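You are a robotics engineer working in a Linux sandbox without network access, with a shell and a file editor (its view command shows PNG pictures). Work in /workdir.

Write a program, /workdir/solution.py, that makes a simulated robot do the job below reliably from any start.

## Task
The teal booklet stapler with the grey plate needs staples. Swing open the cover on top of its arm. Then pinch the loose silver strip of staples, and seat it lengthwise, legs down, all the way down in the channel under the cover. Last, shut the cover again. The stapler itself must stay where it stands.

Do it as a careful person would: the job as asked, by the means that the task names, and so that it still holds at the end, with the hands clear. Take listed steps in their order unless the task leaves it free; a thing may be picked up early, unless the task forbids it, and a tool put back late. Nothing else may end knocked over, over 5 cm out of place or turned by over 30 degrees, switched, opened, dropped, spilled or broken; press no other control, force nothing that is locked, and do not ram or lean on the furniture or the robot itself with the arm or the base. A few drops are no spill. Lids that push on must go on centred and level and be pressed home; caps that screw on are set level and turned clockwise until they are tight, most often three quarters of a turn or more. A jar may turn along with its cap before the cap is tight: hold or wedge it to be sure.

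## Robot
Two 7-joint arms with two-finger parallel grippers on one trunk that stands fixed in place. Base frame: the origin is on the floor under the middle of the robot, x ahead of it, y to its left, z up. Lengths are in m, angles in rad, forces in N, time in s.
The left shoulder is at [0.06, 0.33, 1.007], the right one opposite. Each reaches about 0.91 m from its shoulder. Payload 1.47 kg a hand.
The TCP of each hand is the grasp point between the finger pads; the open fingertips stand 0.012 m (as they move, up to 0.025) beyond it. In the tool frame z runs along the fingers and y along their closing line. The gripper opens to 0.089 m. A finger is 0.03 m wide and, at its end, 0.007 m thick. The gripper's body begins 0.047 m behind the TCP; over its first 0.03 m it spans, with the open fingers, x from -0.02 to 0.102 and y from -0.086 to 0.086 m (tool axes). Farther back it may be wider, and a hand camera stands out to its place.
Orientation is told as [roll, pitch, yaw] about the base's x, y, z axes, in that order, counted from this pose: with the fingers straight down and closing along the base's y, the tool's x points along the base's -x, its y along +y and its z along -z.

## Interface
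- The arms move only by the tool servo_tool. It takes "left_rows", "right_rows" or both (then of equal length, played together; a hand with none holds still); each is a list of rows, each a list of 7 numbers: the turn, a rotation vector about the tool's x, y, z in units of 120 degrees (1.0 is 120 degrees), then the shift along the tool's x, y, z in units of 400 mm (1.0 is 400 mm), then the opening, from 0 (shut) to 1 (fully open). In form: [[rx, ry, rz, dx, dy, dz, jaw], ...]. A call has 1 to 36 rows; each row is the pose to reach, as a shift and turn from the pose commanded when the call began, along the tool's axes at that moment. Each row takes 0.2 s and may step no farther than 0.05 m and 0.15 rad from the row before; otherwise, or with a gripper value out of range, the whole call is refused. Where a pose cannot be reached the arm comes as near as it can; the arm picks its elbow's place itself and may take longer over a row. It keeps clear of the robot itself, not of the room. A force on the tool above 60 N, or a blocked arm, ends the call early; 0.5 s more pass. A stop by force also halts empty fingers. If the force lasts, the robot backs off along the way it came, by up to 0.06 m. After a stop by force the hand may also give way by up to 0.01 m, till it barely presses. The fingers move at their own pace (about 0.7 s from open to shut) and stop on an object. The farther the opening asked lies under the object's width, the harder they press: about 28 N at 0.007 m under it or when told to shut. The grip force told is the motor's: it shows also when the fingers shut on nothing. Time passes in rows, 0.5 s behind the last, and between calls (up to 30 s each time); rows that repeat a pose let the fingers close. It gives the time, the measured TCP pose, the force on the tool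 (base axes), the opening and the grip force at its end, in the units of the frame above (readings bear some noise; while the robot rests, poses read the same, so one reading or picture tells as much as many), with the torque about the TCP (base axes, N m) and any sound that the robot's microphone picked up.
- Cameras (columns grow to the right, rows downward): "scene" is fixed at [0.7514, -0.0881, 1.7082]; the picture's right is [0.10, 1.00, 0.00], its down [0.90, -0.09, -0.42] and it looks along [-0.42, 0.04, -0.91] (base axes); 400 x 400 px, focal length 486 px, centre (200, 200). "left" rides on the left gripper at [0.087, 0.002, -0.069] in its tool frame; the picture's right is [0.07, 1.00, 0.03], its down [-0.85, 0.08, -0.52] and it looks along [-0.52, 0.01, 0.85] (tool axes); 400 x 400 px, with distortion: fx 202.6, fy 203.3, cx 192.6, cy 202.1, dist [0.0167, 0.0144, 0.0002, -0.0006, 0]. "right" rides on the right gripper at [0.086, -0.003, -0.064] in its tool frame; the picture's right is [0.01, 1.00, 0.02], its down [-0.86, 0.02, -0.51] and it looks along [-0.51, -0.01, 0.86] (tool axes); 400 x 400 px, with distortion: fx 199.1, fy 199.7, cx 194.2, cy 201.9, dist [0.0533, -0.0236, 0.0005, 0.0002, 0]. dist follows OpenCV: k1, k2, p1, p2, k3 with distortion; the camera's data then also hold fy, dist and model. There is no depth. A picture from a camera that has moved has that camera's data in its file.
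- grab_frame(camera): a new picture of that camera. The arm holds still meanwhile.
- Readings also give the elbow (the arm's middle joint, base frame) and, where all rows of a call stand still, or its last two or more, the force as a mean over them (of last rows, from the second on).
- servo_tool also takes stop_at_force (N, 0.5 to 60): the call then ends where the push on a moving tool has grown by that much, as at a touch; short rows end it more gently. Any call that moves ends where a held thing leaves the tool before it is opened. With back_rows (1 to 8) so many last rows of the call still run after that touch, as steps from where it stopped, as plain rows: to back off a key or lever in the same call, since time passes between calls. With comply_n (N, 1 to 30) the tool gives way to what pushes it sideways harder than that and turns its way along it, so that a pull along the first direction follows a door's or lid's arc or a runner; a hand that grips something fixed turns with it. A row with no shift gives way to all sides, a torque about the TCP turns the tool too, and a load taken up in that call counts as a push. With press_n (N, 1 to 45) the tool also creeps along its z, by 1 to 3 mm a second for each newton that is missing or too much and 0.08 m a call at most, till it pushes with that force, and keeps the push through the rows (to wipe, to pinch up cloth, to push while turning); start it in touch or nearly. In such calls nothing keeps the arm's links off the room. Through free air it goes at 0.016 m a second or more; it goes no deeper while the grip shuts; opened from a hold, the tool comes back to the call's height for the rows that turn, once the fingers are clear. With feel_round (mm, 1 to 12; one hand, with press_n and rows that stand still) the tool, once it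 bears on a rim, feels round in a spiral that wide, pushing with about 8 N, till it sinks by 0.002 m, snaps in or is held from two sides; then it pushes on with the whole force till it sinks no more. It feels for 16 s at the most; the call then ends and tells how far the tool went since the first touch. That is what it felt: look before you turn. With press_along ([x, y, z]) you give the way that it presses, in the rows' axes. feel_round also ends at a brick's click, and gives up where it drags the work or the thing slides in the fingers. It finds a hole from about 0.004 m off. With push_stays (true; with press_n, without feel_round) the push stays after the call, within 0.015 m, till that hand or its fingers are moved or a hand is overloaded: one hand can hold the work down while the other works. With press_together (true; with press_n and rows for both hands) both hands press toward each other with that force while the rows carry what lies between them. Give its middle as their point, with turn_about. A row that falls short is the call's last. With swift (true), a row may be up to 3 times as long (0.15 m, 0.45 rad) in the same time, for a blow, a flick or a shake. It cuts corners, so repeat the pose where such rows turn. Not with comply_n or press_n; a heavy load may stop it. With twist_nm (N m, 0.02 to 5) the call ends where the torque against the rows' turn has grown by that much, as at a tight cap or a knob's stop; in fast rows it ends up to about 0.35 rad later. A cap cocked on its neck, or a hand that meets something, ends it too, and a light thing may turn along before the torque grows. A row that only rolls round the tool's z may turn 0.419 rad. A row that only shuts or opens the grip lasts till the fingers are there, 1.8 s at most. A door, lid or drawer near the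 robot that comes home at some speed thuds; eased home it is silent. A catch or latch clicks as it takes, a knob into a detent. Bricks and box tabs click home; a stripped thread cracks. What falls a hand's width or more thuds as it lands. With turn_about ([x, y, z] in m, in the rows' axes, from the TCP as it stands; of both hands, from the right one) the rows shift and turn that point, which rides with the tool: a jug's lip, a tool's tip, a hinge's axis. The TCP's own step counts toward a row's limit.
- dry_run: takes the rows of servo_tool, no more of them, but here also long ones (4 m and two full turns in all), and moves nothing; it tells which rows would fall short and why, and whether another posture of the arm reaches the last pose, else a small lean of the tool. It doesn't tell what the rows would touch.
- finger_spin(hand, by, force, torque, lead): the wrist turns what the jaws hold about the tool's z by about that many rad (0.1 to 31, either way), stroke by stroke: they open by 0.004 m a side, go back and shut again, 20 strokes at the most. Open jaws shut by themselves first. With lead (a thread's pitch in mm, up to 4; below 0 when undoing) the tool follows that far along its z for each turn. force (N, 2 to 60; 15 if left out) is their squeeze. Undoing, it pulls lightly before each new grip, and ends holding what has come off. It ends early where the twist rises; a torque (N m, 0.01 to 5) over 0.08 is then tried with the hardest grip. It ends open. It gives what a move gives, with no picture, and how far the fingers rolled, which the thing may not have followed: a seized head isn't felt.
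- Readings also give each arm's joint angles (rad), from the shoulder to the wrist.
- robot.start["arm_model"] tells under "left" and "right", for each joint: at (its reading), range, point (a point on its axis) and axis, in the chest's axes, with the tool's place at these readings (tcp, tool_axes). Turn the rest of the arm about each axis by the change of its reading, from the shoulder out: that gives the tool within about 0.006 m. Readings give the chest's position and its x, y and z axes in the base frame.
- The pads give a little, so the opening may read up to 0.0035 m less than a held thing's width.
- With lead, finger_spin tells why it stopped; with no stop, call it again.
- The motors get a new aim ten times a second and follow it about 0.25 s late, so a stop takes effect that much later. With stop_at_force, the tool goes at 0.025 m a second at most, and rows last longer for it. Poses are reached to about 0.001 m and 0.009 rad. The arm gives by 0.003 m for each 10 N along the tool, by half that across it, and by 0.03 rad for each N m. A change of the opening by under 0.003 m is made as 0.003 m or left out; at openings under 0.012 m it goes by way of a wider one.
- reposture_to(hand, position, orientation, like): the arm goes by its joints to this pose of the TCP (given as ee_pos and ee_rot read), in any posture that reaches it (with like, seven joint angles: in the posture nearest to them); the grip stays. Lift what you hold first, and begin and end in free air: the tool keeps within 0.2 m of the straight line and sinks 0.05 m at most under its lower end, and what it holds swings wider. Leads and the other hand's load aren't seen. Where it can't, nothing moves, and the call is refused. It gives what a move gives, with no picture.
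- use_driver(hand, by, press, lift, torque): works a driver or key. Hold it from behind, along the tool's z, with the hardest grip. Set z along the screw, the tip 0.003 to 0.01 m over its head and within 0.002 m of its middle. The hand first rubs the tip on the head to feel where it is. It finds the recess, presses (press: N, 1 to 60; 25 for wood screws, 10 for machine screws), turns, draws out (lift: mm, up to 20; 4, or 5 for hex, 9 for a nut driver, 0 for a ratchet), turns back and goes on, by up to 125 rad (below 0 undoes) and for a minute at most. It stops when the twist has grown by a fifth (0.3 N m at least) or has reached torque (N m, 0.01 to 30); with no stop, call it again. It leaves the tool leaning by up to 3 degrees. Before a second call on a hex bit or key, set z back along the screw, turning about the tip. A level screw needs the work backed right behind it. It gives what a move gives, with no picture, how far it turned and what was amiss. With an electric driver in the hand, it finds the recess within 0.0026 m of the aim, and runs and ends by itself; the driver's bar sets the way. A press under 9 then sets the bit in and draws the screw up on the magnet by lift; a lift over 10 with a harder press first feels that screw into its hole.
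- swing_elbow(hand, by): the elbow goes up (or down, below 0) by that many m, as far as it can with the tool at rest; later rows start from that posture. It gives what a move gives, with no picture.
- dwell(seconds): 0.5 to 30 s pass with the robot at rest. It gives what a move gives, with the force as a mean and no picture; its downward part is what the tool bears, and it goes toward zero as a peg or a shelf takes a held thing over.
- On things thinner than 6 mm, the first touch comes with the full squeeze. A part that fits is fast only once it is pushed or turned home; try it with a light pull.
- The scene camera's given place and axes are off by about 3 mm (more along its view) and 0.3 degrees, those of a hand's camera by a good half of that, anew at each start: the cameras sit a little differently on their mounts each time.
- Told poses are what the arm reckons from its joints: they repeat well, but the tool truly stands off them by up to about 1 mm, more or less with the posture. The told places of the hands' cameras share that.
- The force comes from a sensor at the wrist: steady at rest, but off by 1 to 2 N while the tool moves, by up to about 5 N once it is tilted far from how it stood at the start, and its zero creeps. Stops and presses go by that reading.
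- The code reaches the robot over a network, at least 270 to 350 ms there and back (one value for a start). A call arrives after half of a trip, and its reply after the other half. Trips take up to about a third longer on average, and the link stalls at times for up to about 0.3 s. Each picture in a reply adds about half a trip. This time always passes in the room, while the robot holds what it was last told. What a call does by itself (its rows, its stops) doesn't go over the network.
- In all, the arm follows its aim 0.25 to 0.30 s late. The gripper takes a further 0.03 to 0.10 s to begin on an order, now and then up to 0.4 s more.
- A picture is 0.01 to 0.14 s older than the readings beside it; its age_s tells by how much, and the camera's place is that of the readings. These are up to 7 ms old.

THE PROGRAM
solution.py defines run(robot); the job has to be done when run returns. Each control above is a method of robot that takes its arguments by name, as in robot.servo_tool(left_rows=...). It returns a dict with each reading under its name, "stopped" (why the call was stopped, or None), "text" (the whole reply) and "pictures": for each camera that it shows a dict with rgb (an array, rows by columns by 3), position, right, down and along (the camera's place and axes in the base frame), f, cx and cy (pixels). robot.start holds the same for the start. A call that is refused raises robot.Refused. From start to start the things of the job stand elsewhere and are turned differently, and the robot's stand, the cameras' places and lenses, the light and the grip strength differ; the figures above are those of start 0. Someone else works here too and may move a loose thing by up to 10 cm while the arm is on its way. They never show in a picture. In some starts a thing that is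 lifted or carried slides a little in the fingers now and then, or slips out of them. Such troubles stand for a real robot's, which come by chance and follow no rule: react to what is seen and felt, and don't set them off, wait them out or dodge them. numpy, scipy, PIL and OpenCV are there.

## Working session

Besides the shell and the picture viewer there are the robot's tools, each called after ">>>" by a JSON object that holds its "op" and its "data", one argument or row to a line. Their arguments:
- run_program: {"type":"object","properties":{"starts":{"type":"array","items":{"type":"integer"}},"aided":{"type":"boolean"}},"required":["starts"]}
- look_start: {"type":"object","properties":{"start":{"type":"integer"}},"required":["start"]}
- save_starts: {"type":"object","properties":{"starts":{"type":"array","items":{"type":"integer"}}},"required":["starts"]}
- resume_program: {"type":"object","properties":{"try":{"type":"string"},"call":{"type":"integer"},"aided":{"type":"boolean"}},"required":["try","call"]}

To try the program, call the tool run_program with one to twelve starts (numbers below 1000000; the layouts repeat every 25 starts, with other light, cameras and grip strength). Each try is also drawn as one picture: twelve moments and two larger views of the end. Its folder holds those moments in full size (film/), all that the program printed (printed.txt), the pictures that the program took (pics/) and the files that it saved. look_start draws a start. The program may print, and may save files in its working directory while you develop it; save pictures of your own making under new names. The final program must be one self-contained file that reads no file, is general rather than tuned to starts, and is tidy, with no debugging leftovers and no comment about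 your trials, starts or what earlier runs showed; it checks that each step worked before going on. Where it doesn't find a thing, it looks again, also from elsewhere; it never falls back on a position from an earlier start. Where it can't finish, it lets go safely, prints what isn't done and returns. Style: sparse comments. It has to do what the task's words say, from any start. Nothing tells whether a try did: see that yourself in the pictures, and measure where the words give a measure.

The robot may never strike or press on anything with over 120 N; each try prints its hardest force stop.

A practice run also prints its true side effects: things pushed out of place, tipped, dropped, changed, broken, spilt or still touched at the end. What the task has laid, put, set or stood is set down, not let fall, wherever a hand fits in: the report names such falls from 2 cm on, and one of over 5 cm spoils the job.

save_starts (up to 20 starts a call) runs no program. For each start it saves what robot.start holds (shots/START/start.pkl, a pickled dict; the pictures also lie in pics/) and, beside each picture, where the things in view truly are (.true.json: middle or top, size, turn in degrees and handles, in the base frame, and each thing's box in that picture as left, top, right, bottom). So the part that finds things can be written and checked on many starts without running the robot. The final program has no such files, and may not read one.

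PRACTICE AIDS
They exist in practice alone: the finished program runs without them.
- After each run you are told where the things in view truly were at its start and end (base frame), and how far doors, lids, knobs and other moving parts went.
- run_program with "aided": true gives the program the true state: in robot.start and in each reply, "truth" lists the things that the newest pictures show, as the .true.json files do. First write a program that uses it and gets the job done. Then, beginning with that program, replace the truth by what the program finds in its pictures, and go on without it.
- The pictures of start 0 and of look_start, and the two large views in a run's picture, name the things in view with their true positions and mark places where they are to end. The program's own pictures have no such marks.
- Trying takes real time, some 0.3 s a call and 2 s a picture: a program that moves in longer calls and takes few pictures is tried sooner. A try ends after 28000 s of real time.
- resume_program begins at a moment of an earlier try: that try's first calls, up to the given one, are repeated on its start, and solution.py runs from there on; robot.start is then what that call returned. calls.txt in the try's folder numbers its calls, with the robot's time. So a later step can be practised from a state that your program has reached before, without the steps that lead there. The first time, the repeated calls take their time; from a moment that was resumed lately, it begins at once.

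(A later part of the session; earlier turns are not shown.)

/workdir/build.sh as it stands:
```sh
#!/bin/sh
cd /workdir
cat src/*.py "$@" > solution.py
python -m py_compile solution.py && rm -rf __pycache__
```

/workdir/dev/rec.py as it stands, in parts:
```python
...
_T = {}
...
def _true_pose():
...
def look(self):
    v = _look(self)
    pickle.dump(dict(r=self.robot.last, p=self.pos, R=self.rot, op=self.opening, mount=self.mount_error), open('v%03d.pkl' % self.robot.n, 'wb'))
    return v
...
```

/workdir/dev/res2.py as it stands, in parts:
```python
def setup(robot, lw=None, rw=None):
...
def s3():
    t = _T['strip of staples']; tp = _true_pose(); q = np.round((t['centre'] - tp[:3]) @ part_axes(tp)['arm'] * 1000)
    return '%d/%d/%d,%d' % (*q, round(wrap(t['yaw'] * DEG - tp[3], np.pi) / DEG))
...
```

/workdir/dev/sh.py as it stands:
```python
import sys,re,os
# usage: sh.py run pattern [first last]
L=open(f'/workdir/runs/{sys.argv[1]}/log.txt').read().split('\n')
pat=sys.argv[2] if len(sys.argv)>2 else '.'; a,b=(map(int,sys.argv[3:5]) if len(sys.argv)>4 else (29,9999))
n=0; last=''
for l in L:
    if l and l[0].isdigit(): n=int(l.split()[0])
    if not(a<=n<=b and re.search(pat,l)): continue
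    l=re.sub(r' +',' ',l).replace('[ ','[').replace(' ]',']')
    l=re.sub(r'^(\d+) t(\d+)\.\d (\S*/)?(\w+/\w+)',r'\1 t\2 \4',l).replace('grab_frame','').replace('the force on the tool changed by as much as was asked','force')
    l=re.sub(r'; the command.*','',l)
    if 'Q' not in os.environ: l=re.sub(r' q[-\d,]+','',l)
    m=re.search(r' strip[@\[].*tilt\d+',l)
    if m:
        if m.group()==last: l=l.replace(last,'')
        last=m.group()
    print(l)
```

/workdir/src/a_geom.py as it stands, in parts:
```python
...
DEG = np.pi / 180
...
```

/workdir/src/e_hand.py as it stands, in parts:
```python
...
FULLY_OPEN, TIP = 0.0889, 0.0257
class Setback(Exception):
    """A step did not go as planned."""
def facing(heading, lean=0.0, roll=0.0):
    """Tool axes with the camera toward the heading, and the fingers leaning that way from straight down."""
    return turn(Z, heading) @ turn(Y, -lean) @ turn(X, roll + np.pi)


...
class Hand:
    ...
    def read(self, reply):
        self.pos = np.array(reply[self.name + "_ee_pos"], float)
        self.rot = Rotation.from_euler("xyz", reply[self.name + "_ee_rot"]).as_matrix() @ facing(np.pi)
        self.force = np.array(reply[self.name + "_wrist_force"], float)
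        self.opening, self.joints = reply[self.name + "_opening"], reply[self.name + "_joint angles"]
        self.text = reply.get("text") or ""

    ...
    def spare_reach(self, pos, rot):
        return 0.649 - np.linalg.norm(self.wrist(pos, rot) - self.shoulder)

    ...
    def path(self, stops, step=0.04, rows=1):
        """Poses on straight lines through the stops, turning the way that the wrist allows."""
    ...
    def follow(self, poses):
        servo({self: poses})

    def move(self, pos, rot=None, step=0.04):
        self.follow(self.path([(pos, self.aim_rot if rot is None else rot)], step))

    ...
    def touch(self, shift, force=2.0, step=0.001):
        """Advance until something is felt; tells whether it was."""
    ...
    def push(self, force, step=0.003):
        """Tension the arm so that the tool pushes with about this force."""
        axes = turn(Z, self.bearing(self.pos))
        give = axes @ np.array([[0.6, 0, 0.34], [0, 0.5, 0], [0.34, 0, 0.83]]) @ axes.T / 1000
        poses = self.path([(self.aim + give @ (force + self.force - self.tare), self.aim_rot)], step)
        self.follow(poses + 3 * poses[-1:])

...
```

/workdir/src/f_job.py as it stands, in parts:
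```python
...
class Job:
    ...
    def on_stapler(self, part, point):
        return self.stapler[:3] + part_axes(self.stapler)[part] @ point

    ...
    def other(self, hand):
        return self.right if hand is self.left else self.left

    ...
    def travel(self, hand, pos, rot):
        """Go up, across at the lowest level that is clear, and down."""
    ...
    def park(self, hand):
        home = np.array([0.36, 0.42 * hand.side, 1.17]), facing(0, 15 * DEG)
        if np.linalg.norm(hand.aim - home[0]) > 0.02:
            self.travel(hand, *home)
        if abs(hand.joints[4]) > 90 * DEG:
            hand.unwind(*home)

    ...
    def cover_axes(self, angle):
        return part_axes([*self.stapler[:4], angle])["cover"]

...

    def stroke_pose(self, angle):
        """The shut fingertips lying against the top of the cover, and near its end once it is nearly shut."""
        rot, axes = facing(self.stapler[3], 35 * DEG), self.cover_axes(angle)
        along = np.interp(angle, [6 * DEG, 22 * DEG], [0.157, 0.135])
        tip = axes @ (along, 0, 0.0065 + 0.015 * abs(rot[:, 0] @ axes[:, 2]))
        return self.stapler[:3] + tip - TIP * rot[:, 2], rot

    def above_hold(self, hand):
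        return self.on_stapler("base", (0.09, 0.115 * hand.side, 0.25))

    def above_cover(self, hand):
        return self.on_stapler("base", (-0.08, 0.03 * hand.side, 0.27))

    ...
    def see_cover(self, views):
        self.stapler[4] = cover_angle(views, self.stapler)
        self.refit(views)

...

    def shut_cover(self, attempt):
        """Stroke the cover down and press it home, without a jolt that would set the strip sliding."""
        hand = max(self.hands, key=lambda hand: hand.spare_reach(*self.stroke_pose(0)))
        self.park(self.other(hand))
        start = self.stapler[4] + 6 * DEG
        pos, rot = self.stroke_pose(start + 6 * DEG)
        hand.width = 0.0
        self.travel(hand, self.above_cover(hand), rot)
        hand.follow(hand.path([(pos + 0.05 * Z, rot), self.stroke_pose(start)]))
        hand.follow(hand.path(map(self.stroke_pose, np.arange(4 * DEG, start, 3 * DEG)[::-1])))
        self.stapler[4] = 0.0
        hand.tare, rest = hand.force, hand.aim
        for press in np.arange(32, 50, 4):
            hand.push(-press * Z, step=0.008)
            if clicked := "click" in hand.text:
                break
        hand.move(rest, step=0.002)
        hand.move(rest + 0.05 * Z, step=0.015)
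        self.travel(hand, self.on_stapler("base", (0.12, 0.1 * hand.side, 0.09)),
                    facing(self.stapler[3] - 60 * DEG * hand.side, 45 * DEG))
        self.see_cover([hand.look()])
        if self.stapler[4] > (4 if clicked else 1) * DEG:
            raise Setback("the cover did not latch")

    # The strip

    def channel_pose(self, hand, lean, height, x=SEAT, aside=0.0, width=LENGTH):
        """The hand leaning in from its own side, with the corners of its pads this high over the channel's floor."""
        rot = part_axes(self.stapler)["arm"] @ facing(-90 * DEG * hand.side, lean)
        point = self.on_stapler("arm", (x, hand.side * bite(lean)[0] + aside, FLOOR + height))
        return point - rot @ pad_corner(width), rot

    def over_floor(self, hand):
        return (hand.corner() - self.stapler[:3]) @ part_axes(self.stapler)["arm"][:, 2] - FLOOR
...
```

```bash
cd /workdir && cat > dev/x16.py <<'EOF'
def run(robot):
    robot, job = setup(robot, 0.0, 0.0)
    H = job.right
    start = job.stapler[4] + 6 * DEG
    angs = np.arange(4 * DEG, start, 3 * DEG)[::-1]
    for k in range(0, len(angs), 3):
        H.follow(H.path(map(job.stroke_pose, angs[k:k+3])))
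        print(round(angs[k:k+3][-1] / DEG), 'cov%.1f' % _T['stapler cover']['now'], s3(), np.round(H.force, 1), np.round(_true_pose()[:4] * 1000, 1))
EOF
./build.sh dev/rec.py dev/res2.py dev/x16.py
```

```text
(no output)
```

>>> {"op": "resume_program", "data": {
  "try": "089_start7",
  "call": 83,
  "aided": true
}}

```text
start 7: the program ran to its end; ended at 177 s after 14 calls; force stops 0; side effects: the hand isn't clear of stapler cover; picture: runs/090_start7/film.png
truly, at the start (base frame, m): stapler cover middle [0.58, -0.116, 0.854], turned to -0.0 degrees (shut 0.0, open 100.0); strip of staples middle [0.805, -0.081, 0.793], turned 126.0 degrees; stapler magazine top [0.589, -0.115, 0.838], turned 93.0 degrees; stapler arm middle [0.589, -0.115, 0.837], turned to -0.0 degrees (shut 0.0, open 11.0)
truly, at the end (base frame, m): stapler cover middle [0.58, -0.116, 0.858], turned to 2.6 degrees (shut 0.0, open 100.0); strip of staples middle [0.535, -0.12, 0.83], turned -177.0 degrees; stapler magazine top [0.59, -0.115, 0.838], turned 93.0 degrees; stapler arm middle [0.59, -0.115, 0.837], turned to -0.0 degrees (shut 0.0, open 11.0); booklet stapler middle [0.621, -0.113, 0.821], turned 93.0 degrees; tag punch lever middle [0.894, -0.21, 0.851], turned to -0.0 degrees (shut 0.0, open 22.0); pencil middle [0.876, -0.016, 0.794], turned 7.0 degrees; tag punch middle [0.861, -0.228, 0.815], turned -61.0 degrees; can of dog food middle [0.627, 0.166, 0.844], turned -99.0 degrees; pencil middle [0.862, 0.038, 0.794], turned 2.0 degrees; pencil middle [0.849, 0.092, 0.794], turned -10.0 degrees; embosser lever middle [0.861, -0.399, 0.886], turned to -0.0 degrees (shut 0.0, open 20.0); seal embosser middle [0.836, -0.405, 0.815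], turned -76.0 degrees; treat pouch middle [0.801, 0.222, 0.795]; folded booklet middle [1.051, -0.227, 0.793], turned -119.0 degrees
truly, parts that move: stapler cover turns from 0 (shut) to 100 (open) degrees: -0 at the start, -0 to 97.2 on the way, 2.6 at the end; stapler arm turns from 0 (shut) to 11 (open) degrees: -0 at the start, -0 to -0 on the way, -0 at the end; postal scale tare button slides from 0 (shut) to 2 (open) mm: -0 at the start, -0 to -0 on the way, -0 at the end; embosser lever turns from 0 (shut) to 20 (open) degrees: -0 at the start, -0 to -0 on the way, -0 at the end; tag punch lever turns from 0 (shut) to 22 (open) degrees: -0 at the start, -0 to -0 on the way, -0 at the end; bag sealer time dial turns from -90 (shut) to 90 (open) degrees: -90 at the start, -90 to -90 on the way, -90 at the end
97 cov96.3 76/-2/-14,0 [-1.  -0.1  0. ] [ 504.  -120.   838.    58.6]
88 cov87.3 29/-2/-14,0 [-1.2 -0.1  0.3] [ 504.  -120.   838.    58.6]
79 cov78.5 29/-2/-14,0 [-0.8 -0.1  0. ] [ 504.  -120.   838.    58.6]
70 cov69.6 29/-2/-14,0 [-1.3 -0.1  0.2] [ 504.  -120.   838.    58.6]
61 cov60.4 29/-2/-14,0 [-0.9  0.   0.2] [ 504.  -120.   838.    58.6]
52 cov51.3 29/-2/-14,0 [-0.9 -0.1  0.3] [ 504.  -120.   838.    58.6]
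43 cov42.6 29/-2/-14,0 [-1.  -0.2  0.2] [ 504.  -120.   838.    58.6]
34 cov33.7 29/-2/-14,0 [-0.6 -0.2  0.4] [ 504.  -120.   838.    57.6]
25 cov24.5 29/-2/-14,0 [-1.  -0.1  0.3] [ 504.  -120.   838.    57.6]
16 cov15.3 29/-2/-14,0 [-0.8 -0.3  0.2] [ 504.  -120.   838.    58.4]
7 cov6.2 29/-2/-14,0 [-0.8 -0.3  0.4] [ 504.  -120.   838.    56.9]
4 cov2.6 29/-2/-14,0 [-1.1 -0.1  0.2] [ 504.  -120.   838.    59.1]
```

```bash
cd /workdir && cat > dev/x16.py <<'EOF'
def run(robot):
    robot, job = setup(robot, 0.0, 0.0)
    H = job.right
    start = job.stapler[4] + 6 * DEG
    angs = np.r_[np.arange(start, start - 10 * DEG, -0.3 * DEG), np.arange(start - 10 * DEG, start - 20 * DEG, -1 * DEG), np.arange(start - 20 * DEG, 3 * DEG, -2 * DEG)]
    for k in range(0, len(angs), 6):
        H.follow(H.path(map(job.stroke_pose, angs[k:k+6])))
        print(round(angs[k:k+6][-1] / DEG), 'cov%.1f' % _T['stapler cover']['now'], s3(), np.round(H.force, 1), np.round(_true_pose()[:4] * 1000, 1))
EOF
./build.sh dev/rec.py dev/res2.py dev/x16.py
```

```text
(no output)
```

>>> {"op": "resume_program", "data": {
  "try": "089_start7",
  "call": 83,
  "aided": true
}}

```text
start 7: the program ran to its end; ended at 190 s after 17 calls; force stops 0; side effects: the hand isn't clear of stapler cover; picture: runs/091_start7/film.png
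truly, at the start (base frame, m): stapler cover middle [0.58, -0.116, 0.854], turned to -0.0 degrees (shut 0.0, open 100.0); strip of staples middle [0.805, -0.081, 0.793], turned 126.0 degrees; stapler magazine top [0.589, -0.115, 0.838], turned 93.0 degrees; stapler arm middle [0.589, -0.115, 0.837], turned to -0.0 degrees (shut 0.0, open 11.0)
truly, at the end (base frame, m): stapler cover middle [0.58, -0.116, 0.858], turned to 2.6 degrees (shut 0.0, open 100.0); booklet stapler middle [0.621, -0.113, 0.821], turned 93.0 degrees; tag punch lever middle [0.894, -0.21, 0.851], turned to -0.0 degrees (shut 0.0, open 22.0); pencil middle [0.876, -0.016, 0.794], turned 7.0 degrees; tag punch middle [0.861, -0.228, 0.815], turned -61.0 degrees; can of dog food middle [0.627, 0.166, 0.844], turned -99.0 degrees; pencil middle [0.862, 0.038, 0.794], turned 2.0 degrees; pencil middle [0.849, 0.092, 0.794], turned -10.0 degrees; seal embosser middle [0.836, -0.405, 0.815], turned -76.0 degrees; treat pouch middle [0.801, 0.222, 0.795]
truly, parts that move: stapler cover turns from 0 (shut) to 100 (open) degrees: -0 at the start, -0 to 97.2 on the way, 2.6 at the end; stapler arm turns from 0 (shut) to 11 (open) degrees: -0 at the start, -0 to -0 on the way, -0 at the end; tag punch lever turns from 0 (shut) to 22 (open) degrees: -0 at the start, -0 to -0 on the way, -0 at the end
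102 cov97.2 88/-1/-14,0 [-0.9 -0.2  0.2] [ 504.  -120.   838.    58.6]
100 cov97.2 88/-1/-14,0 [-0.9 -0.3  0.1] [ 504.  -120.   838.    58.6]
98 cov97.2 88/-1/-14,0 [-1.  -0.3  0.3] [ 504.  -120.   838.    58.6]
96 cov95.7 29/1/-14,3 [-0.9 -0.2  0.2] [ 504.  -120.   838.    58.6]
95 cov93.8 29/1/-14,3 [-1.1  0.   0. ] [ 504.  -120.   838.    58.6]
92 cov91.6 29/1/-14,3 [-1.2 -0.1  0.1] [ 504.  -120.   838.    58.6]
86 cov85.5 29/1/-14,3 [-1.1 -0.1  0.1] [ 504.  -120.   838.    58.6]
79 cov78.6 29/1/-14,3 [-0.8 -0.2  0.2] [ 504.  -120.   838.    58.6]
67 cov66.7 29/1/-14,3 [-1.1 -0.2  0.4] [ 504.  -120.   838.    58.6]
55 cov54.8 29/1/-14,3 [-0.8 -0.1  0.3] [ 504.  -120.   838.    58.6]
43 cov42.7 29/1/-14,3 [-0.9 -0.2  0.4] [ 504.  -120.   838.    58.6]
31 cov30.8 29/1/-14,3 [-0.8 -0.1  0.4] [ 504.  -120.   838.    59.2]
19 cov18.5 29/1/-14,3 [-0.8 -0.2  0.4] [ 504.  -120.   838.    58.9]
7 cov6.7 29/1/-14,3 [-0.9 -0.2  0.6] [ 504. -120.  838.   57.]
3 cov2.6 29/1/-14,3 [-1.   0.   0.5] [ 504.  -120.   838.    59.1]
```

```bash
cd /workdir && ls -lt dev/*.py | awk '{print $8,$9,$5}' | head -40 | tr '\n' ';'; for f in x8 x9 x10 x11 x12; do echo "== $f"; cat dev/$f.py | cut -c1-200; done
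```

```text
15:28 dev/x16.py 528;15:11 dev/rec.py 4218;15:01 dev/x15.py 813;14:57 dev/forces.py 676;14:53 dev/x14.py 1089;14:41 dev/sh.py 817;14:39 dev/x13.py 326;14:21 dev/x12.py 436;14:14 dev/show.py 408;13:52 dev/x11.py 1472;12:48 dev/x10.py 751;12:39 dev/res2.py 1840;12:29 dev/x9.py 490;12:06 dev/sum.py 622;11:38 dev/x8.py 1000;11:20 dev/x7.py 637;11:20 dev/x6.py 1210;11:04 dev/x5.py 1316;10:51 dev/x4.py 724;10:47 dev/x3.py 843;10:32 dev/x2.py 572;10:04 dev/x1.py 735;09:34 dev/t7.py 1241;09:33 dev/t8.py 619;09:23 dev/t6.py 1242;09:16 dev/ex29.py 787;09:15 dev/t5.py 1645;09:10 dev/t4.py 1014;08:59 dev/cal.py 3421;08:57 dev/t3.py 1262;08:53 dev/t2.py 278;08:53 dev/data.py 1425;08:50 dev/ex28.py 447;08:44 dev/ex27.py 796;08:42 dev/ex26.py 410;08:41 dev/res.py 1583;08:29 dev/ex25.py 629;08:15 dev/ex24.py 761;08:14 dev/ex23.py 963;08:05 dev/ex22.py 478;== x8
def stroke(job, angle, lean, r):
    rot, axes = facing(job.stapler[3], lean), job.cover_axes(angle)
    return job.stapler[:3] + axes @ (r, 0, 0.0065 + 0.015 * abs(rot[:, 0] @ axes[:, 2])) - TIP * rot[:, 2], rot
def run(robot):
    robot, job = setup(robot, 0.008); H, W = job.hands
    A = part_axes(job.stapler)['arm']; ex, ey, n = A.T
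    H.move(*job.channel_pose(0.115, 0.005)); H.touch(-0.01 * n, step=0.001); H.look(); print(s3())
    S = lambda a: stroke(job, a * DEG, 55 * DEG, 0.12); W.width = 0
    pos, rot = S(110)
    W.follow(W.path([(job.on_stapler('base', (-0.12, -0.06, 0.2)), rot), S(110)]))
    W.follow(W.path(map(S, np.arange(107, 77, -3)))); watch(robot, 'pre %s %s' % (W.force, H.force), 1)
    H.width = 0.019; p, R = H.aim, H.aim_rot
    left = [(p + n * z + ey * y, R) for y, z in ((0.06, 0.05), (0.17, 0.13), (0.2, 0.16), (0.2, 0.16))]
    right = [S(76), S(38), S(0), S(15)]
    servo({H: left, W: right}, swift=True); print(robot.t); watch(robot, 'go', 6)
    away(job)
== x9
def run(robot):
    robot, job = setup(robot); H = job.low
    ex, ey, n = part_axes(job.stapler)['arm'].T
    z0 = H.pos @ n; a0 = H.aim; R = H.aim_rot
    H.width = 0.0175
    H.follow([(a0, R)] + [(a0 - d * n, R) for d in (0.012, 0.022, 0.026)])
    watch(robot, 'open %.4f %s f%.0f' % (H.opening, s3(), H.force @ n), 3)
    while (a0 - H.aim) @ n > -0.003:
        H.move(H.aim + 0.003 * n); watch(robot, 'a%.1f' % _T['stapler arm']['now'], 3)
        if sx() < 35: break
    away(job)
== x10
def run(robot):
    robot, job = setup(robot); H = job.low
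    ex, ey, n = part_axes(job.stapler)['arm'].T
    H.move(H.aim + 0.002 * n); H.move(H.aim + 0.012 * ex); H.move(H.aim - 0.0015 * n); print(s3()); H.tare = H.force
    a0 = H.aim; R = H.aim_rot
    P = lambda x, z, w: (a0 + x * ex / 1000 + z * n / 1000, R, w / 1000)
    play(H, [P(-1, 0, 18), P(-25, 1, 0), P(-42, -8, 0)])
    watch(robot, 'pinned %.4f %s f%.0f' % (H.opening, s3(), H.force @ n), 3)
    if sx() > 35:
        H.push(-3 * n)
        H.move(H.aim + 0.02 * ex, step=0.003); watch(robot, 'dragged %s f%s' % (s3(), H.force), 2)
        H.move(H.aim + 0.02 * ex + 0.006 * n, step=0.002); watch(robot, 'lifted %s f%s' % (s3(), H.force), 6)
    print(s3()); away(job); print(s3())
== x11
LEAN = 45 * DEG
def corner(rot, width): return rot @ [-0.015, 0, tip_length(width)]
def run(robot):
    robot, job = setup(robot); H = job.left
    t = _T['strip of staples']; foot = np.array(t['centre']) - 0.003 * Z
    if foot[1] < -0.1: H = job.right; job.park(job.left)
    heading = wrap(t['yaw'] * DEG + np.pi / 2 + 0.4 * H.side, np.pi) - 0.4 * H.side
    rot = facing(heading, LEAN); H.width = 0.062
    job.travel(H, foot + 0.02 * Z - corner(rot, 0.052), rot); H.look()
    H.settle(foot + 0.009 * Z - corner(rot, 0.052), rot); H.look()
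    H.touch(-0.02 * Z, step=0.001); print('table', round(1000 * (H.pos + corner(rot, 0.062) - foot)[2], 1))
    H.move(H.aim + 0.0025 * Z); H.grip(0.047); print('corner', np.round(1000 * (H.pos + corner(rot, 0.052) - foot), 1), H.opening, H.force); H.look()
    H.move(H.aim + 0.03 * Z, step=0.01); H.look()
    A = part_axes(job.stapler)['arm']; ex, ey, n = A.T
    rot = A @ facing(-H.side * np.pi / 2, LEAN)
    P = lambda x, z: (job.on_stapler('arm', (x, 0, FLOOR + z)) - corner(rot, 0.052), rot)
    job.travel(H, *P(0.09, 0.05)); H.look()
    H.settle(*P(0.09, 0.016)); H.look(); print(s3())
    H.touch(-0.025 * n, step=0.001); print('down', s3(), H.force); H.look()
    H.grip(0.061); watch(robot, 'open ' + s3(), 3); H.look()
    H.move(H.aim + 0.001 * n); H.move(H.aim + 0.007 * ex, step=0.0005); watch(robot, 'pushed ' + s3(), 3)
    H.move(H.aim - 0.004 * ex, step=0.001); watch(robot, 'back ' + s3(), 3); H.look()
== x12
def run(robot):
    robot, job = setup(robot, 0, 0); H = job.right
    ex, ey, n = part_axes(job.stapler)['arm'].T
    a0 = H.aim; print('gap', np.round(1000 * (H.pos - a0), 1), H.force, _T['stapler arm']['now'])
    servo({H: [(H.aim + 0.06 * n, H.aim_rot)]}, swift=True); print(H.force, 'arm', _T['stapler arm']['now'], 'cov', _T['stapler cover']['now'], s3(), [l for l in H.text.split('\n') if 'sound' in l])
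    watch(robot, '', 2)
```

```bash
cd /workdir && for d in $(ls -d runs/0[4-8]* | sort); do s=$(cat $d/printed.txt | tr '\n' '~' | cut -c1-330); case "$s" in "The stapler is loaded"*|"Could not"*|"") ;; *) echo "$(basename $d): $s";; esac; done | tail -42
```

```text
048_start3: rim [113.8   0.4  -6.8] [0.1 0.1 0.6] 0.0127 rel [116.4  -0.5 -14.7] [ 0.2  5.8 31.5] 0.0137 4.3 78.8~92/0/-21 92/2/-18 91/1/-19 92/1/-19 92/1/-18~up [116.3   0.2   8. ] [ 0.2  0.5 -0.7] 0.0173 46/1/-14 30/-2/-14 29/-2/-15 29/-2/-15 29/-2/-15 29/-2/-15 29/-2/-15~
049_start3: rim [76.  -0.1 -7.3] [0.3 0.1 0.3] 0.0127 rel [114.    0.2  -6.8] [-0.1  0.2  0. ] 0.0199 29/1/-15 29/1/-15 29/1/-15 29/1/-15 29/1/-15~29/1/-15 29/1/-15 29/1/-15~29/1/-15 29/1/-15~True False None~30/1/-15 30/1/-15 30/1/-15 30/1/-15 30/1/-15 30/1/-15 30/1/-15~
050_start3: rim [76.   0.3 -7.4] [-0.2  0.   0.4] 0.0127 rel [113.4  -0.2  -6.2] [0.  0.1 0.1] 0.0199 30/-3/-15 30/-3/-15 30/-3/-15 30/-3/-15 30/-3/-15~30/-3/-15 30/-3/-15 30/-3/-15~
054_start11: probe True -0.011832443556681256~The stapler is loaded and shut.~
056_start11: held cov93.8 arm-0.0 94 | w0.040 0.0396 0.0 cov93.9 arm-0.0 94 | w0.036 0.0355 0.1 cov93.9 arm-0.0 94 | w0.033 0.0328 1.3 cov93.9 arm-0.0 94 | w0.030 0.0320 18.4 cov93.6 arm-0.0 94 | w0.046 0.0456 0.1 cov93.7 arm-0.0 94 | hard cov93.5 arm-0.0 95 | open cov93.6 arm-0.0 95 | 
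057_start2: probe True -0.011719376084758025~Could not shut the cover: the cover did not latch.~Could not shut the cover: the cover did not latch.~The stapler is loaded and shut.~
057_start3: probe True -0.012008367650210515~The stapler is loaded and shut.~
058_start3: dip cov96.7 arm2.1 100 | rel 0.0216 cov97.2 arm2.6 101 | f26 0.0156 cov97.3 arm1.8 101 | f23 0.0156 cov97.3 arm1.2 101 | f21 0.0156 cov97.3 arm0.8 101 | f18 0.0151 cov97.3 arm0.4 100 | f15 0.0151 cov97.3 arm-0.0 101 | f12 0.0151 cov97.4 arm-0.0 101 | f8 0.0149 cov97.4 arm-0.0 101 | f5 0.0144 cov97.4 arm-0.0 101 | f3 0.0139 cov97
059_start11: probe True -0.011644705388161557~The stapler is loaded and shut.~
059_start28: probe True -0.011602854939297406~The stapler is loaded and shut.~
060_start3: ~ [-0.9  0.9  4.2] [-0.2 -0.2  0.1] 29/-2/-15,0 up0.0001 cov96.7 arm-0.0 29 | 29/-2/-15,0 cov96.7 arm-0.0 29 | ~ [-0.3  0.7  3.4] [-0.3  0.1 -0.4] 29/-2/-15,0 up0.0003 cov96.8 arm-0.0 29 | 29/-2/-15,0 cov96.8 arm-0.0 29 | ~ [-0.2  0.8  3.8] [ 0.2  0.1 -0. ] 29/-2/-15,0 up0.002 cov96.8 arm-0.0 29 | 29/-2/-15,0 cov96.8 arm-0.0 29 
062_start28: 106.5/-13.1 f -3.0 2.2 10.2 s96 | 107.8/-13.3 f -5.6 1.9 11.8 s97 | 108.7/-13.0 f -5.8 1.8 11.5 s98 | 110.3/-13.3 f -6.0 1.2 10.5 s99 | 113.0/-13.1 f -6.3 1.8 10.9 s102 | 113.9/-13.2 f -6.9 1.7 10.5 s102 | 113.8/-13.3 f -4.0 0.5 10.2 s103 | 113.9/-13.2 f -1.6 -0.0 8.8 s103 | 113.9/-13.2 f 2.0 -0.9 7.9 s103 | 113.0/-13.2 f 3.3 -0
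063_start3: 41.6/-11.9 f -2.2 0.5 9.9 s30 | 43.9/-12.0 f -2.4 0.7 9.4 s30 | 46.2/-12.5 f -1.4 -0.1 7.7 s29 | 46.9/-12.5 f -2.1 -0.1 8.0 s29 | 49.3/-12.8 f -2.2 0.0 8.3 s29 | 51.2/-13.2 f -2.1 0.1 7.9 s29 | 51.2/-13.2 f 0.8 -1.8 5.8 s29 | 49.7/-13.1 f 1.9 0.3 5.4 s29 | 48.2/-13.1 f 1.9 0.3 5.5 s29 | 46.2/-13.1 f 1.7 0.1 5.5 s29 | 44.3/-12.9 
064_start3: strip -0.19(3,3,0) -0.07(6,7,0) -0.19(9,9,0) -0.17(12,12,0) 0.14(11,11,0) 0.13(7,7,0) 0.15(4,5,0) 0.11(1,2,0) 0.15(-1,-1,0) 0.15(-5,-4,0) noise [0.08 0.05 0.05]~plate -0.30(2,0,0) -0.31(5,0,0) -0.28(8,0,0) -0.29(11,0,0) 0.30(10,0,0) 0.10(7,0,0) 0.36(4,0,0) 0.33(2,0,0) 0.15(-2,0,0) 0.35(-5,0,0) noise [0.09 0.1  0.05]~
065_start28: strip -0.26(2,1,0) -0.32(5,5,0) -0.30(8,8,0) -0.25(11,11,0) 0.12(9,9,0) 0.17(6,5,0) 0.13(3,3,0) 0.15(0,0,0) 0.05(-3,-3,0) 0.09(-6,-6,0) noise [0.11 0.03 0.05]~plate -0.53(0,0,0) -0.51(3,0,0) -0.49(6,0,0) -0.47(10,0,0) 0.35(9,0,0) 0.44(7,0,0) 0.58(4,0,0) 0.53(2,0,0) 0.51(-2,0,0) 0.57(-5,0,0) noise [0.04 0.07 0.05]~
066_start28: x36 cov2.5 arm-0.0 37 | x41 cov2.5 arm-0.0 53 53 IN IN IN IN IN IN IN IN IN | 
067_start28: down [-0.2 -2.   3.4] cov1.8 arm-0.0 95 | k1 cov1.8 arm-0.0 95 | k2 cov1.8 arm-0.0 95 | k3 cov1.5 arm-0.0 95 | k4 cov1.7 arm-0.0 94 | k5 cov1.7 arm-0.0 IN | 
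068_start3: 114/0/-6,1~pre [0.9 0.4 0. ] [-0.3 -0.1  0.7] cov80.3 arm-0.0 114 | 157.1~go cov2.5 arm-0.0 29 | 
071_start20: down f37 cov97 tilt12 102 | open 0.0196 102/0/-7,0 cov99 tilt13 102 | d7.8 cov99 tilt13 102 | d7.3 cov99 tilt13 102 | d6.8 cov99 tilt13 102 | d6.4 cov99 tilt13 102 | d6.2 cov99 tilt13 102 | d5.7 cov99 tilt13 102 | d4.6 cov99 tilt13 102 | d4.6 cov99 tilt13 102 | d3.9 cov99 tilt13 103 | d3.7 cov99 tilt13 103 | d3.2 cov99 tilt13 10
072_start0: down f34 cov98 tilt12 99 | open 0.0191 100/1/-8,0 cov98 tilt12 100 | d6.6 cov98 tilt13 100 | d6.5 cov98 tilt13 100 | d5.6 cov98 tilt13 100 | d5.3 cov98 tilt13 101 | d4.6 cov98 tilt13 101 | d4.3 cov98 tilt14 101 | d3.6 cov98 tilt14 100 | d3.2 cov98 tilt14 100 | d3.1 cov98 tilt13 100 | d2.7 cov98 tilt13 100 | d2.5 cov98 tilt13 100
073_start20: open 0.0181 78/0/-16,5 f26 cov97 tilt10 78 | a0.4 cov97 tilt11 78 | a-0.0 cov98 tilt11 78 | a-0.0 cov98 tilt11 78 | a-0.0 cov98 tilt11 78 | a-0.0 cov98 tilt11 78 | a-0.0 cov98 tilt11 78 | a-0.0 cov98 tilt11 79 | a-0.0 cov98 tilt11 79 | a-0.0 cov98 tilt11 79 | a-0.0 cov98 tilt11 79 | 
074_start0: open 0.0183 81/-3/-18,1 f29 cov98 tilt8 81 | a1.9 cov98 tilt9 81 | a0.9 cov98 tilt10 82 | a0.1 cov98 tilt11 83 | a-0.0 cov98 tilt11 83 | a-0.0 cov98 tilt11 82 | a-0.0 cov98 tilt11 82 | a-0.0 cov98 tilt11 82 | a-0.0 cov98 tilt11 82 | a-0.0 cov98 tilt11 82 | a-0.0 cov98 tilt11 82 | 
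075_start5: open 0.0180 58/-1/-15,-3 f25 cov95 tilt10 58 | a0.6 cov95 tilt10 58 | a-0.0 cov95 tilt11 58 | a-0.0 cov95 tilt11 58 | a-0.0 cov95 tilt11 58 | a-0.0 cov95 tilt11 47 29 29 29 | 
076_start5: 114/0/-6,0~pinned 0.0000 71/1/-15,-2 f3 cov96 tilt11 71 | dragged 86/0/-15,-2 f[-1.   0.   1.1] cov96 tilt11 86 | f0.2 cov96 tilt11 86 | f0.2 cov96 tilt11 86 | f0.3 cov96 tilt11 86 | f-0.0 cov96 tilt11 86 | f0.1 cov96 tilt11 86 | f0.2 cov96 tilt11 86 | f0.2 cov96 tilt11 86 | f0.2 cov96 tilt11 86 | f0.3 cov96 tilt11 86 | 86/0/-15
077_start12: 114/0/-5,0~pinned 0.0000 56/0/-14,-5 f5 cov98 tilt11 56 | dragged 94/1/-14,-3 f[-0.4  0.4  1.1] cov98 tilt11 94 | f0.4 cov98 tilt11 93 94 94 94 | f0.1 cov98 tilt11 29 | 29/2/-14,0~29/2/-14,0~
078_start12: 115/-1/-5,0~pinned 0.0000 34/-1/-15,0 f4 cov98 tilt11 34 | 34/-1/-15,0~29/-2/-14,0~
079_start17: 115/1/-5,1~pinned 0.0000 53/0/-13,0 f4 cov98 tilt11 53 54 54 54 | dragged 54/1/-14,0 f[-2.2  0.   3.8] cov98 tilt11 54 | lifted 30/0/-14,0 f[-0.2  0.3 -0.2] cov98 tilt11 30 | 30/0/-14,0~30/0/-14,0~
080_start3: 113/-1/-6,0~pinned 0.0000 52/-2/-14,0 f4 cov97 tilt11 52 | dragged 53/-2/-12,0 f[-1.5 -0.5  3.4] cov97 tilt5 53 | lifted 29/-2/-15,0 f[0.1 0.  0.2] cov97 tilt11 29 | 29/-2/-15,0~29/-2/-15,0~
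081_start2: 114/-1/-5,0~pinned 0.0000 29/-1/-14,0 f9 cov100 tilt11 29 | 29/-1/-14,0~29/-1/-14,0~
082_start12: table 0.5~corner [-0.   0.1  2.1] 0.0519 [ 0.9 -0.3  2. ]~90/0/-1,0~down 90/-2/-15,0 [0.7 0.2 0. ]~open 86/-1/-15,0 cov98 tilt11 86 | pushed 92/-1/-14,1 cov98 tilt11 92 | back 88/-1/-14,1 cov98 tilt11 88 | 
083_start3: table 0.1~corner [0.3 0.2 1.1] 0.052 [0.  0.1 0.1]~89/1/0,1~down 89/0/-14,0 [ 0.1 -1.   0.6]~open 85/0/-14,0 cov97 tilt11 85 | pushed 91/0/-15,-1 cov97 tilt11 91 | back 88/0/-14,-1 cov97 tilt11 88 | 
084_start5: table 0.1~corner [-0.2 -0.4  1.4] 0.0518 [-0.8  0.9 -0.8]~90/0/-1,0~down 90/-1/-14,0 [-1.   1.  -0.3]~open 90/-1/-14,0 cov95 tilt11 90 | pushed 92/-1/-14,-1 cov95 tilt11 92 | back 92/-1/-14,-1 cov95 tilt11 92 | 
085_start12: gap [0. 0. 0.] [-3.6  3.2 39.8] 10.6~[ 0.1 -0.3 -0.4] arm -0.0 cov 2.6 30/0/-14,-4 []~ cov3 tilt11 30 | 
086_start7: {'stopped': None, 'text': 'every row is in reach', 'every row is in reach': '', 'truth': [{'name': 'stapler cover', 'centre': [0.58, -0.116, 0.854], 'handles': [[0.655, -0.112, 0.868]], 'moves': 'turns', 'axis': [0.06, -1.0, 0.0], 'pivot': [0.503, -0.12, 0.838], 'now': -0.0, 'shut_open': [0.0, 100.0]}, {'name': 'strip of staples
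087_start3: {'name': 'strip of staples', 'centre': [0.465, 0.22, 0.808], 'size': [0.052, 0.013, 0.006], 'yaw': 164.0, 'tilt': 0, 'foot_top_z': [0.805, 0.811]}~{'name': 'strip of staples', 'centre': [0.464, 0.217, 0.811], 'size': [0.052, 0.013, 0.006], 'yaw': 164.0, 'tilt': 90, 'foot_top_z': [0.805, 0.817]}~{'name': 'strip of staples', 'cent
088_start17: grip 21.2 7(10.3) 10(10.2) 13(10.4) 14(9.6) 16(8.2) 16(-2.2)~
088_start28: grip 28.5 8(11.0) 5(10.5) 11(10.4) 16(9.7) 17(10.0) 20(9.4) 21(8.9) 26(8.4) 30(9.1) 38(7.9) 46(7.6) 50(7.2)~
088_start3: grip 27.8 7(11.2) 11(11.1) 14(11.1) 16(10.9) 18(10.8) 21(9.7) 21(2.3)~
```

```bash
cd /workdir/dev && cat x6.py x7.py | cut -c1-220; cat show.py; python show.py 2 0 2 ../runs/089_start7/v073.pkl ../runs/089_start7/v090.pkl
```

```text
def run(robot):
    robot, job = setup(robot, 0.0); H, W = job.hands
    for target in (36, 41, 46, 51, 56, 61):
        A = part_axes(job.stapler)['arm']; ex, ey, n = A.T; lean = 0 * DEG
        H.move(*job.channel_pose(0.11, 0.05)); H.look()
        H.move(*edge_pose(job, sx() / 1000 + 0.015, 0.002, lean), step=0.02); H.tare = H.force
        H.touch(-0.02 * n, force=2, step=0.001)
        for f in (5, 9): H.push(-f * n)
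        for k in range(5):
            if abs(target - sx()) > 0.5: H.move(H.aim + (target - sx()) / 1000 * ex, step=0.005)
        H.push(-2 * n); H.move(*job.channel_pose(0.08, 0.02)); H.move(*job.channel_pose(0.11, 0.05))
        H.move(job.above_hold(H), job.hold_pose(H)[1]); H.look(); job.park(H)
        start = job.stapler[4] + 6 * DEG; pos, rot = job.stroke_pose(start + 6 * DEG); W.width = 0
        W.follow(W.path([(job.above_cover(W), rot), (pos + 0.05 * Z, rot), job.stroke_pose(start)]))
        W.follow(W.path(map(job.stroke_pose, np.arange(2 * DEG, start, 3 * DEG)[::-1]))); W.move(W.aim + 0.02 * Z)
        watch(robot, 'x%d' % target, 10)
        if sx() == 'IN': break
        job.stapler = _true_pose(); W.move(W.aim + 0.1 * Z); job.open_cover(0)
    away(job)
def run(robot):
    robot, job = setup(robot, 0.0); H, W = job.hands
    H.move(job.above_hold(H), job.hold_pose(H)[1]); H.look(); job.park(H)
    start = job.stapler[4] + 6 * DEG; pos, rot = job.stroke_pose(start + 6 * DEG); W.width = 0
    W.follow(W.path([(job.above_cover(W), rot), (pos + 0.05 * Z, rot), job.stroke_pose(start)]))
    W.follow(W.path(map(job.stroke_pose, np.arange(0.5 * DEG, start, 3 * DEG)[::-1]))); watch(robot, 'down %s' % W.force, 6)
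    for k in range(1, 10):
        W.follow([(W.aim + 0.02 * Z, W.aim_rot)] * k + [(W.aim, W.aim_rot)]); watch(robot, 'k%d' % k, 4)
        if sx() == 'IN': break
    away(job)
from data import *
# usage: show.py cols crop scale files...
cols=int(sys.argv[1]); c=eval(sys.argv[2]); k=float(sys.argv[3]); ims=[]
for f in sys.argv[4:]:
    v=load(f); im=v.rgb[c[1]:c[3],c[0]:c[2]] if c else v.rgb
    im=cv2.resize(im,None,fx=k,fy=k,interpolation=cv2.INTER_CUBIC); cv2.putText(im,f.split('/')[-2].split('_')[1][5:]+':'+v.tag[1:],(3,12),0,0.45,(255,0,0),1); ims.append(im)
save(ims,cols)
```

View /workdir/dev/m.png

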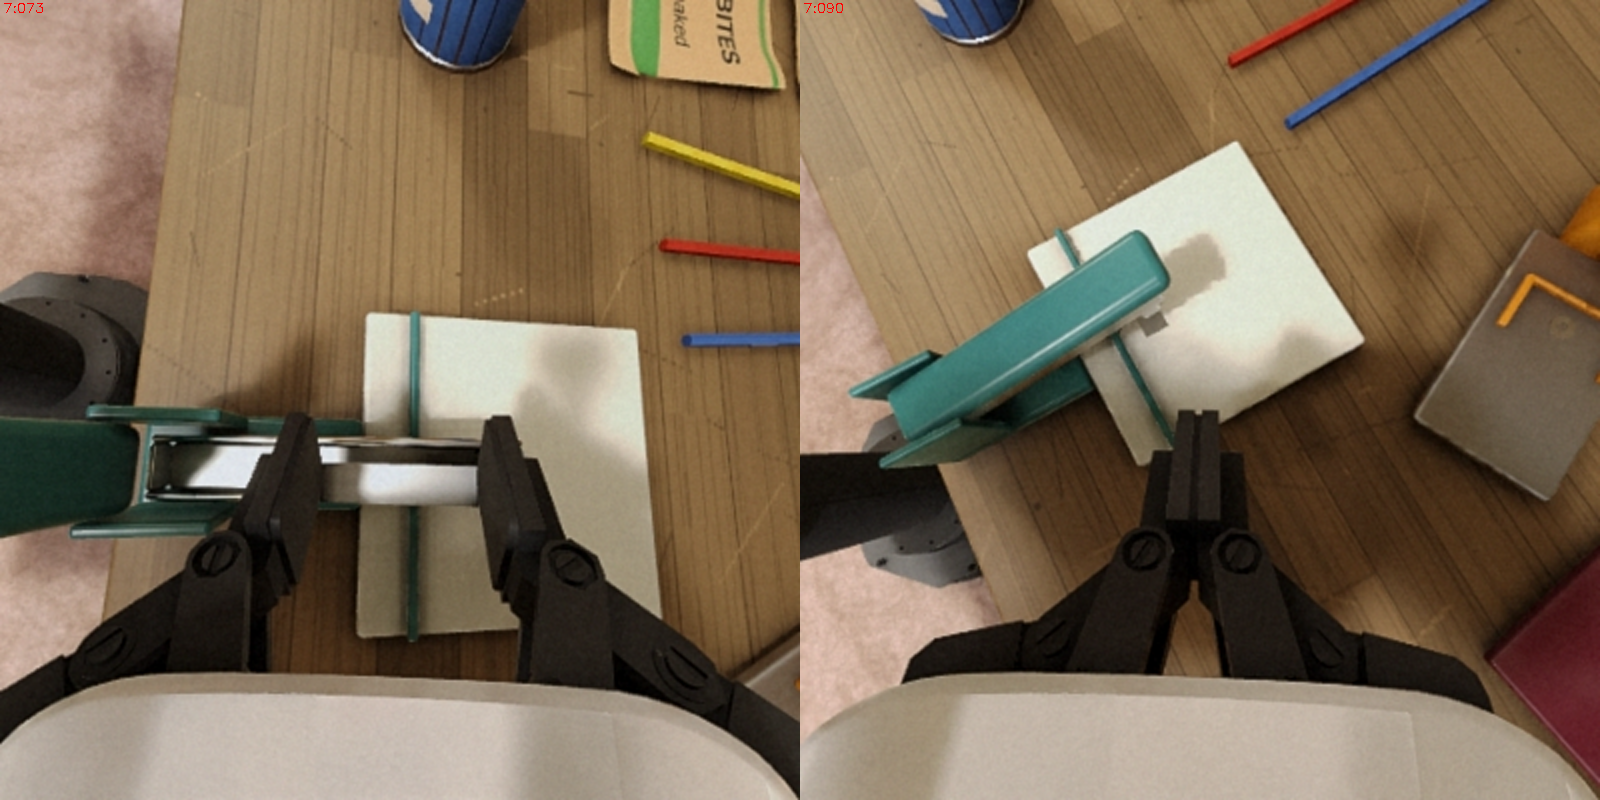

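```bash
cd /workdir && python dev/sh.py 089_start0 . 66 90; python dev/sh.py 089_start20 '^ |grip|touch|lift|lay_in|push|shut_cover|withdraw' 62 106 | grep -v dry_run
```

```text
66 t123 lift_strip/lift_strip l3 p[543.1 84. 847.6] f[-0.1 0.4 0.1] op0.0519 cov98 strip[545 81 824] yaw34 tilt0
67 t123 lay_in/travel dry_run cov98
68 t126 lay_in/travel l11 p[597.3 -71.5 901.5] f[-0.1 0.4 -0.6] op0.0519 cov98 strip@[100 3 11] yaw1 tilt11
69 t126 seat_strip/lay_in  cov98
 fit [507. -78.6 848.8 0.6 98.7] d [-1. 0. -0.1 -0.2 0.] ag 0.76 err [1. 0.4 -0.2 -0.3 0.3]
70 t128 lay_in/settle l1 p[597.2 -72.4 894.2] f[0. 0.3 -0.3] op0.0519 cov98 strip@[98 2 3] yaw1 tilt11
71 t129 lay_in/settle l1 p[597.3 -71.5 893.9] f[0. 0.1 -0.3] op0.0519 cov98 strip@[98 3 3] yaw1 tilt11
72 t130 lay_in/settle l1 p[598.5 -72.4 895.2] f[-0.3 0.5 -0.3] op0.0519 cov98 strip@[100 1 4] yaw1 tilt11
73 t135 lay_in/touch l23 p[601.7 -71.9 877.1] f[-0.2 0.1 0.2] op0.0519 cov98 strip@[99 2 -14] yaw1 tilt11 ## stopped in row 22 (left hand): force
 over_floor -0.2
74 t137 lay_in/grip l1 p[601.7 -71.9 877.1] f[-0.4 0.3 -0.1] op0.0640 cov98 strip@[93 2 -14] yaw1 tilt11
75 t138 seat_strip/lay_in l1 p[601.5 -72. 878.3] f[-0.1 0.4 -0.3] op0.0640 cov98 strip@[94 2 -14] yaw1 tilt11
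76 t140 seat_strip/lay_in l4 p[598.2 -71.7 878.] f[-0.3 0.2 -0.2] op0.0640 cov98
77 t142 seat_strip/lay_in l7 p[592.7 -71.5 906.7] f[0.1 0.2 -0.2] op0.0640 cov98
78 t142 park/travel dry_run cov98
79 t149 park/travel l29 p[359.5 419.6 1171.1] f[0. 0.2 0.1] op0.0640 cov98
80 t149 shut_cover/travel dry_run cov98
81 t154 shut_cover/travel r14 p[425.7 -109.7 1118.3] f[-0.3 -0.1 -0.5] op0.0000 cov98
82 t156.8 shut_cover r5 p[412.1 -79.9 981.1] f[-0.6 -0.3 -0.7] op0.0000 cov98
83 t164.5 shut_cover r34 p[639.4 -77.5 921.4] f[-0.5 -0.1 -0.2] op0.0000 cov3 strip@[93 2 -14] yaw1 tilt11
84 t166 shut_cover/push r7 p[634.7 -78.6 911.8] f[4. 0.6 16.9] op0.0000 cov2 arm2 strip[80638 17039 -99996] yaw1 tilt11
85 t168 shut_cover/push r5 p[632.5 -79.5 902.6] f[4.8 1.1 21.7] op0.0000 cov-0 arm4 ## heard: click
86 t174.1 shut_cover r22 p[638.9 -76.2 921.5] f[-0.4 -0.2 -0.6] op0.0000 cov-0
87 t175.9 shut_cover r4 p[638.5 -76.5 971.2] f[-0.7 -0.2 -0.4] op0.0000 cov-0
88 t175 shut_cover/travel dry_run cov-0
89 t179 shut_cover/travel r12 p[626.4 -176.3 939.2] f[-0.4 0.1 -0.5] op0.0000 cov-0
90 t179.5 shut_cover  cov-0
 fit [502.1 -79.4 848.6 0.8 0.1] d [-4.9 -0.8 -0.2 0.2 -0.9] ag 0.92 err [0.1 -0.4 -0.4 0.2 0.1]
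 near r0.02 0.74 [649. 114.6 793.9] 34 legs down
 hollow 0.015
 grasp left merit 2.02 heading -56 lean 45 chan 1.00
64 t125 lift_strip/settle l1 p[647.9 117.5 829.9] f[0.4 0.1 -0.8] op0.0644 cov96 strip[649 115 796] yaw-146 tilt0
65 t126 lift_strip/settle l1 p[647.2 118.1 828.1] f[0.6 -0.4 -0.4] op0.0644 cov96
66 t129 lift_strip/touch l19 p[646.7 117.8 817.6] f[0.4 -0.4 -0.2] op0.0644 cov96 ## stopped in row 13 (left hand): force
67 t130 lift_strip/lift_strip l1 p[646.4 117.8 820.7] f[0.1 -0.1 -0.7] op0.0644 cov96
68 t132 lift_strip/grip l1 p[646.5 117.8 820.7] f[0.3 -0.1 -0.4] op0.0521 cov96
69 t134 lift_strip/lift_strip l3 p[646.5 117.8 841.1] f[0.3 0.1 -0.6] op0.0521 cov96 strip[649 115 816] yaw-146 tilt0
71 t136 lay_in/travel l14 p[622.2 9.6 896.2] f[0.2 0.3 -0.2] op0.0471 cov96 strip[654 44 796] yaw69 tilt0 ## stopped in row 7 (left hand): the held thing left the tool
72 t138.0 withdraw l3 p[612.7 36.8 924.1] f[0.1 -0.1 -0.7] op0.0471 cov96
74 t144 park/travel l26 p[360.4 420.3 1170.2] f[-0.2 -0.2 0.] op0.0471 cov96
 near r0.13 0.93 [654.2 44. 793.9] 68 legs down
 near r0.02 0.79 [654.3 44.5 793.9] 69 legs down
 hollow 0.003
 grasp left merit 2.04 heading -22 lean 45 chan 1.00
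81 t170 lift_strip/settle l1 p[650.4 46.2 828.1] f[0.2 -0.3 -0.9] op0.0636 cov96
82 t174 lift_strip/touch l19 p[650.5 46. 817.7] f[0.4 -0.3 -0.1] op0.0636 cov96 ## stopped in row 14 (left hand): force
83 t175 lift_strip/lift_strip l1 p[650.2 46.1 821.] f[0.3 -0.2 -0.6] op0.0636 cov96
84 t177 lift_strip/grip l1 p[650.2 46.2 820.9] f[0.4 -0.2 -0.6] op0.0521 cov96 strip[654 45 796] yaw69 tilt0
85 t179 lift_strip/lift_strip l3 p[650.5 46.2 840.7] f[0.3 0. -0.8] op0.0521 cov96 strip[654 45 816] yaw69 tilt0
87 t184 lay_in/travel l18 p[586.1 -143.6 895.7] f[0. 0. -0.6] op0.0521 cov96 strip@[97 3 12] yaw-14 tilt11
88 t184 seat_strip/lay_in  cov96
 fit [499.2 -127.8 841.4 -14.7 96.] d [0.6 -0.9 -0.3 -0.2 0.] ag 0.84 err [0.2 0.2 0.4 -0.3 0.2]
89 t185 lay_in/settle l1 p[587.8 -145.4 887.8] f[-0.3 -0.6 -0.7] op0.0521 cov96 strip@[98 2 3] yaw-14 tilt11
90 t187 lay_in/settle l1 p[589.1 -145.3 887.8] f[-0.2 -0.3 -0.3] op0.0521 cov96 strip@[99 2 3] yaw-14 tilt11
91 t188 lay_in/settle l1 p[588.2 -146. 886.5] f[0.1 0.2 -0.6] op0.0521 cov96 strip@[98 1 2] yaw-14 tilt11
92 t193 lay_in/touch l23 p[591.3 -146.6 870.2] f[-0.2 -0.1 0.4] op0.0521 cov96 strip@[98 2 -14] yaw-14 tilt11 ## stopped in row 21 (left hand): force
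 over_floor 0.5
93 t194 lay_in/grip l1 p[591.2 -146.6 870.2] f[-0.3 -0.3 -0.3] op0.0640 cov96 strip@[98 2 -15] yaw-14 tilt11
94 t195 seat_strip/lay_in l1 p[591.4 -146.6 871.2] f[0.1 -0.5 0.] op0.0640 cov96
95 t197 seat_strip/lay_in l4 p[589.1 -145.9 871.] f[0.2 -0.1 -0.2] op0.0640 cov96
96 t200 seat_strip/lay_in l7 p[582.7 -144.2 899.9] f[0.3 -0.5 -0.5] op0.0640 cov96
98 t207 park/travel l31 p[360.5 419.9 1170.1] f[0. -0.2 -0.6] op0.0640 cov96
100 t211 shut_cover/travel r13 p[415.4 -136.6 1110.4] f[0.7 0.1 -0.2] op0.0000 cov96
101 t213.5 shut_cover r5 p[415.7 -105.9 976.3] f[0.9 -0.1 -0.2] op0.0000 cov96
102 t221.2 shut_cover r33 p[629.8 -163.5 912.9] f[0.9 0. -0.3] op0.0000 cov2
103 t223 shut_cover/push r7 p[625.1 -163.9 901.4] f[7.1 0.8 16.] op0.0000 cov-0 arm0 strip[80944 15351 -100004] yaw-14 tilt11 ## heard: click
104 t227.5 shut_cover r15 p[629.4 -163.1 913.1] f[0.9 0.3 -0.3] op0.0000 cov-0
105 t229.2 shut_cover r4 p[629.7 -163. 962.9] f[1. 0.2 -0.1] op0.0000 cov-0
```

```bash
cd /workdir && python - <<'EOF'
import re
p='src/f_job.py'; s=open(p).read()
a=s.index('    def stroke_pose('); b=s.index('    def above_hold(')
s=s[:a]+'''    def stroke_pose(self, angle, along=0.135):
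        """The shut fingertips lying against the top of the cover."""
        rot, axes = facing(self.stapler[3], 35 * DEG), self.cover_axes(angle)
        tip = axes @ (along, 0, 0.0065 + 0.015 * abs(rot[:, 0] @ axes[:, 2]))
        return self.stapler[:3] + tip - TIP * rot[:, 2], rot

'''+s[b:]
a=s.index('    def shut_cover('); b=s.index('    # The strip\n')
s=s[:a]+'''    def stroke_down(self, hand):
        start = self.stapler[4] + 6 * DEG
        pos, rot = self.stroke_pose(start + 6 * DEG)
        self.travel(hand, self.above_cover(hand), rot)
        hand.follow(hand.path([(pos + 0.05 * Z, rot), self.stroke_pose(start)]))
        hand.follow(hand.path(map(self.stroke_pose, np.arange(3.5 * DEG, start, 3 * DEG)[::-1])))
        hand.move(hand.aim + 0.03 * Z, step=0.015)
        self.stapler[4] = 2.5 * DEG

    def press_home(self, hand):
        """Press on the cover's end no harder than its catch needs; tells whether that clicked."""
        pos, rot = self.stroke_pose(self.stapler[4], along=0.157)
        self.travel(hand, pos + 0.01 * Z, rot)
        hand.tare = hand.force
        hand.touch(-0.025 * Z, force=3, step=0.002)
        for press in np.minimum(np.arange(8, 64, 4), 48):
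            if "click" not in hand.text:
                hand.push(-press * Z)
        clicked = "click" in hand.text
        hand.move(pos, step=0.002)
        hand.move(pos + 0.05 * Z, step=0.015)
        return clicked

    def shut_cover(self, attempt):
        hand = max(self.hands, key=lambda hand: hand.spare_reach(*self.stroke_pose(0)))
        self.park(self.other(hand))
        hand.width = 0.0
        if self.stapler[4] > 5 * DEG:
            self.stroke_down(hand)
        clicked = self.press_home(hand)
        self.travel(hand, self.on_stapler("base", (0.12, 0.1 * hand.side, 0.09)),
                    facing(self.stapler[3] - 60 * DEG * hand.side, 45 * DEG))
        self.see_cover([hand.look()])
        if self.stapler[4] > (4 if clicked else 1) * DEG:
            raise Setback("the cover did not latch")

'''+s[b:]
open(p,'w').write(s)
EOF
./build.sh dev/rec.py
```

```text
(no output)
```

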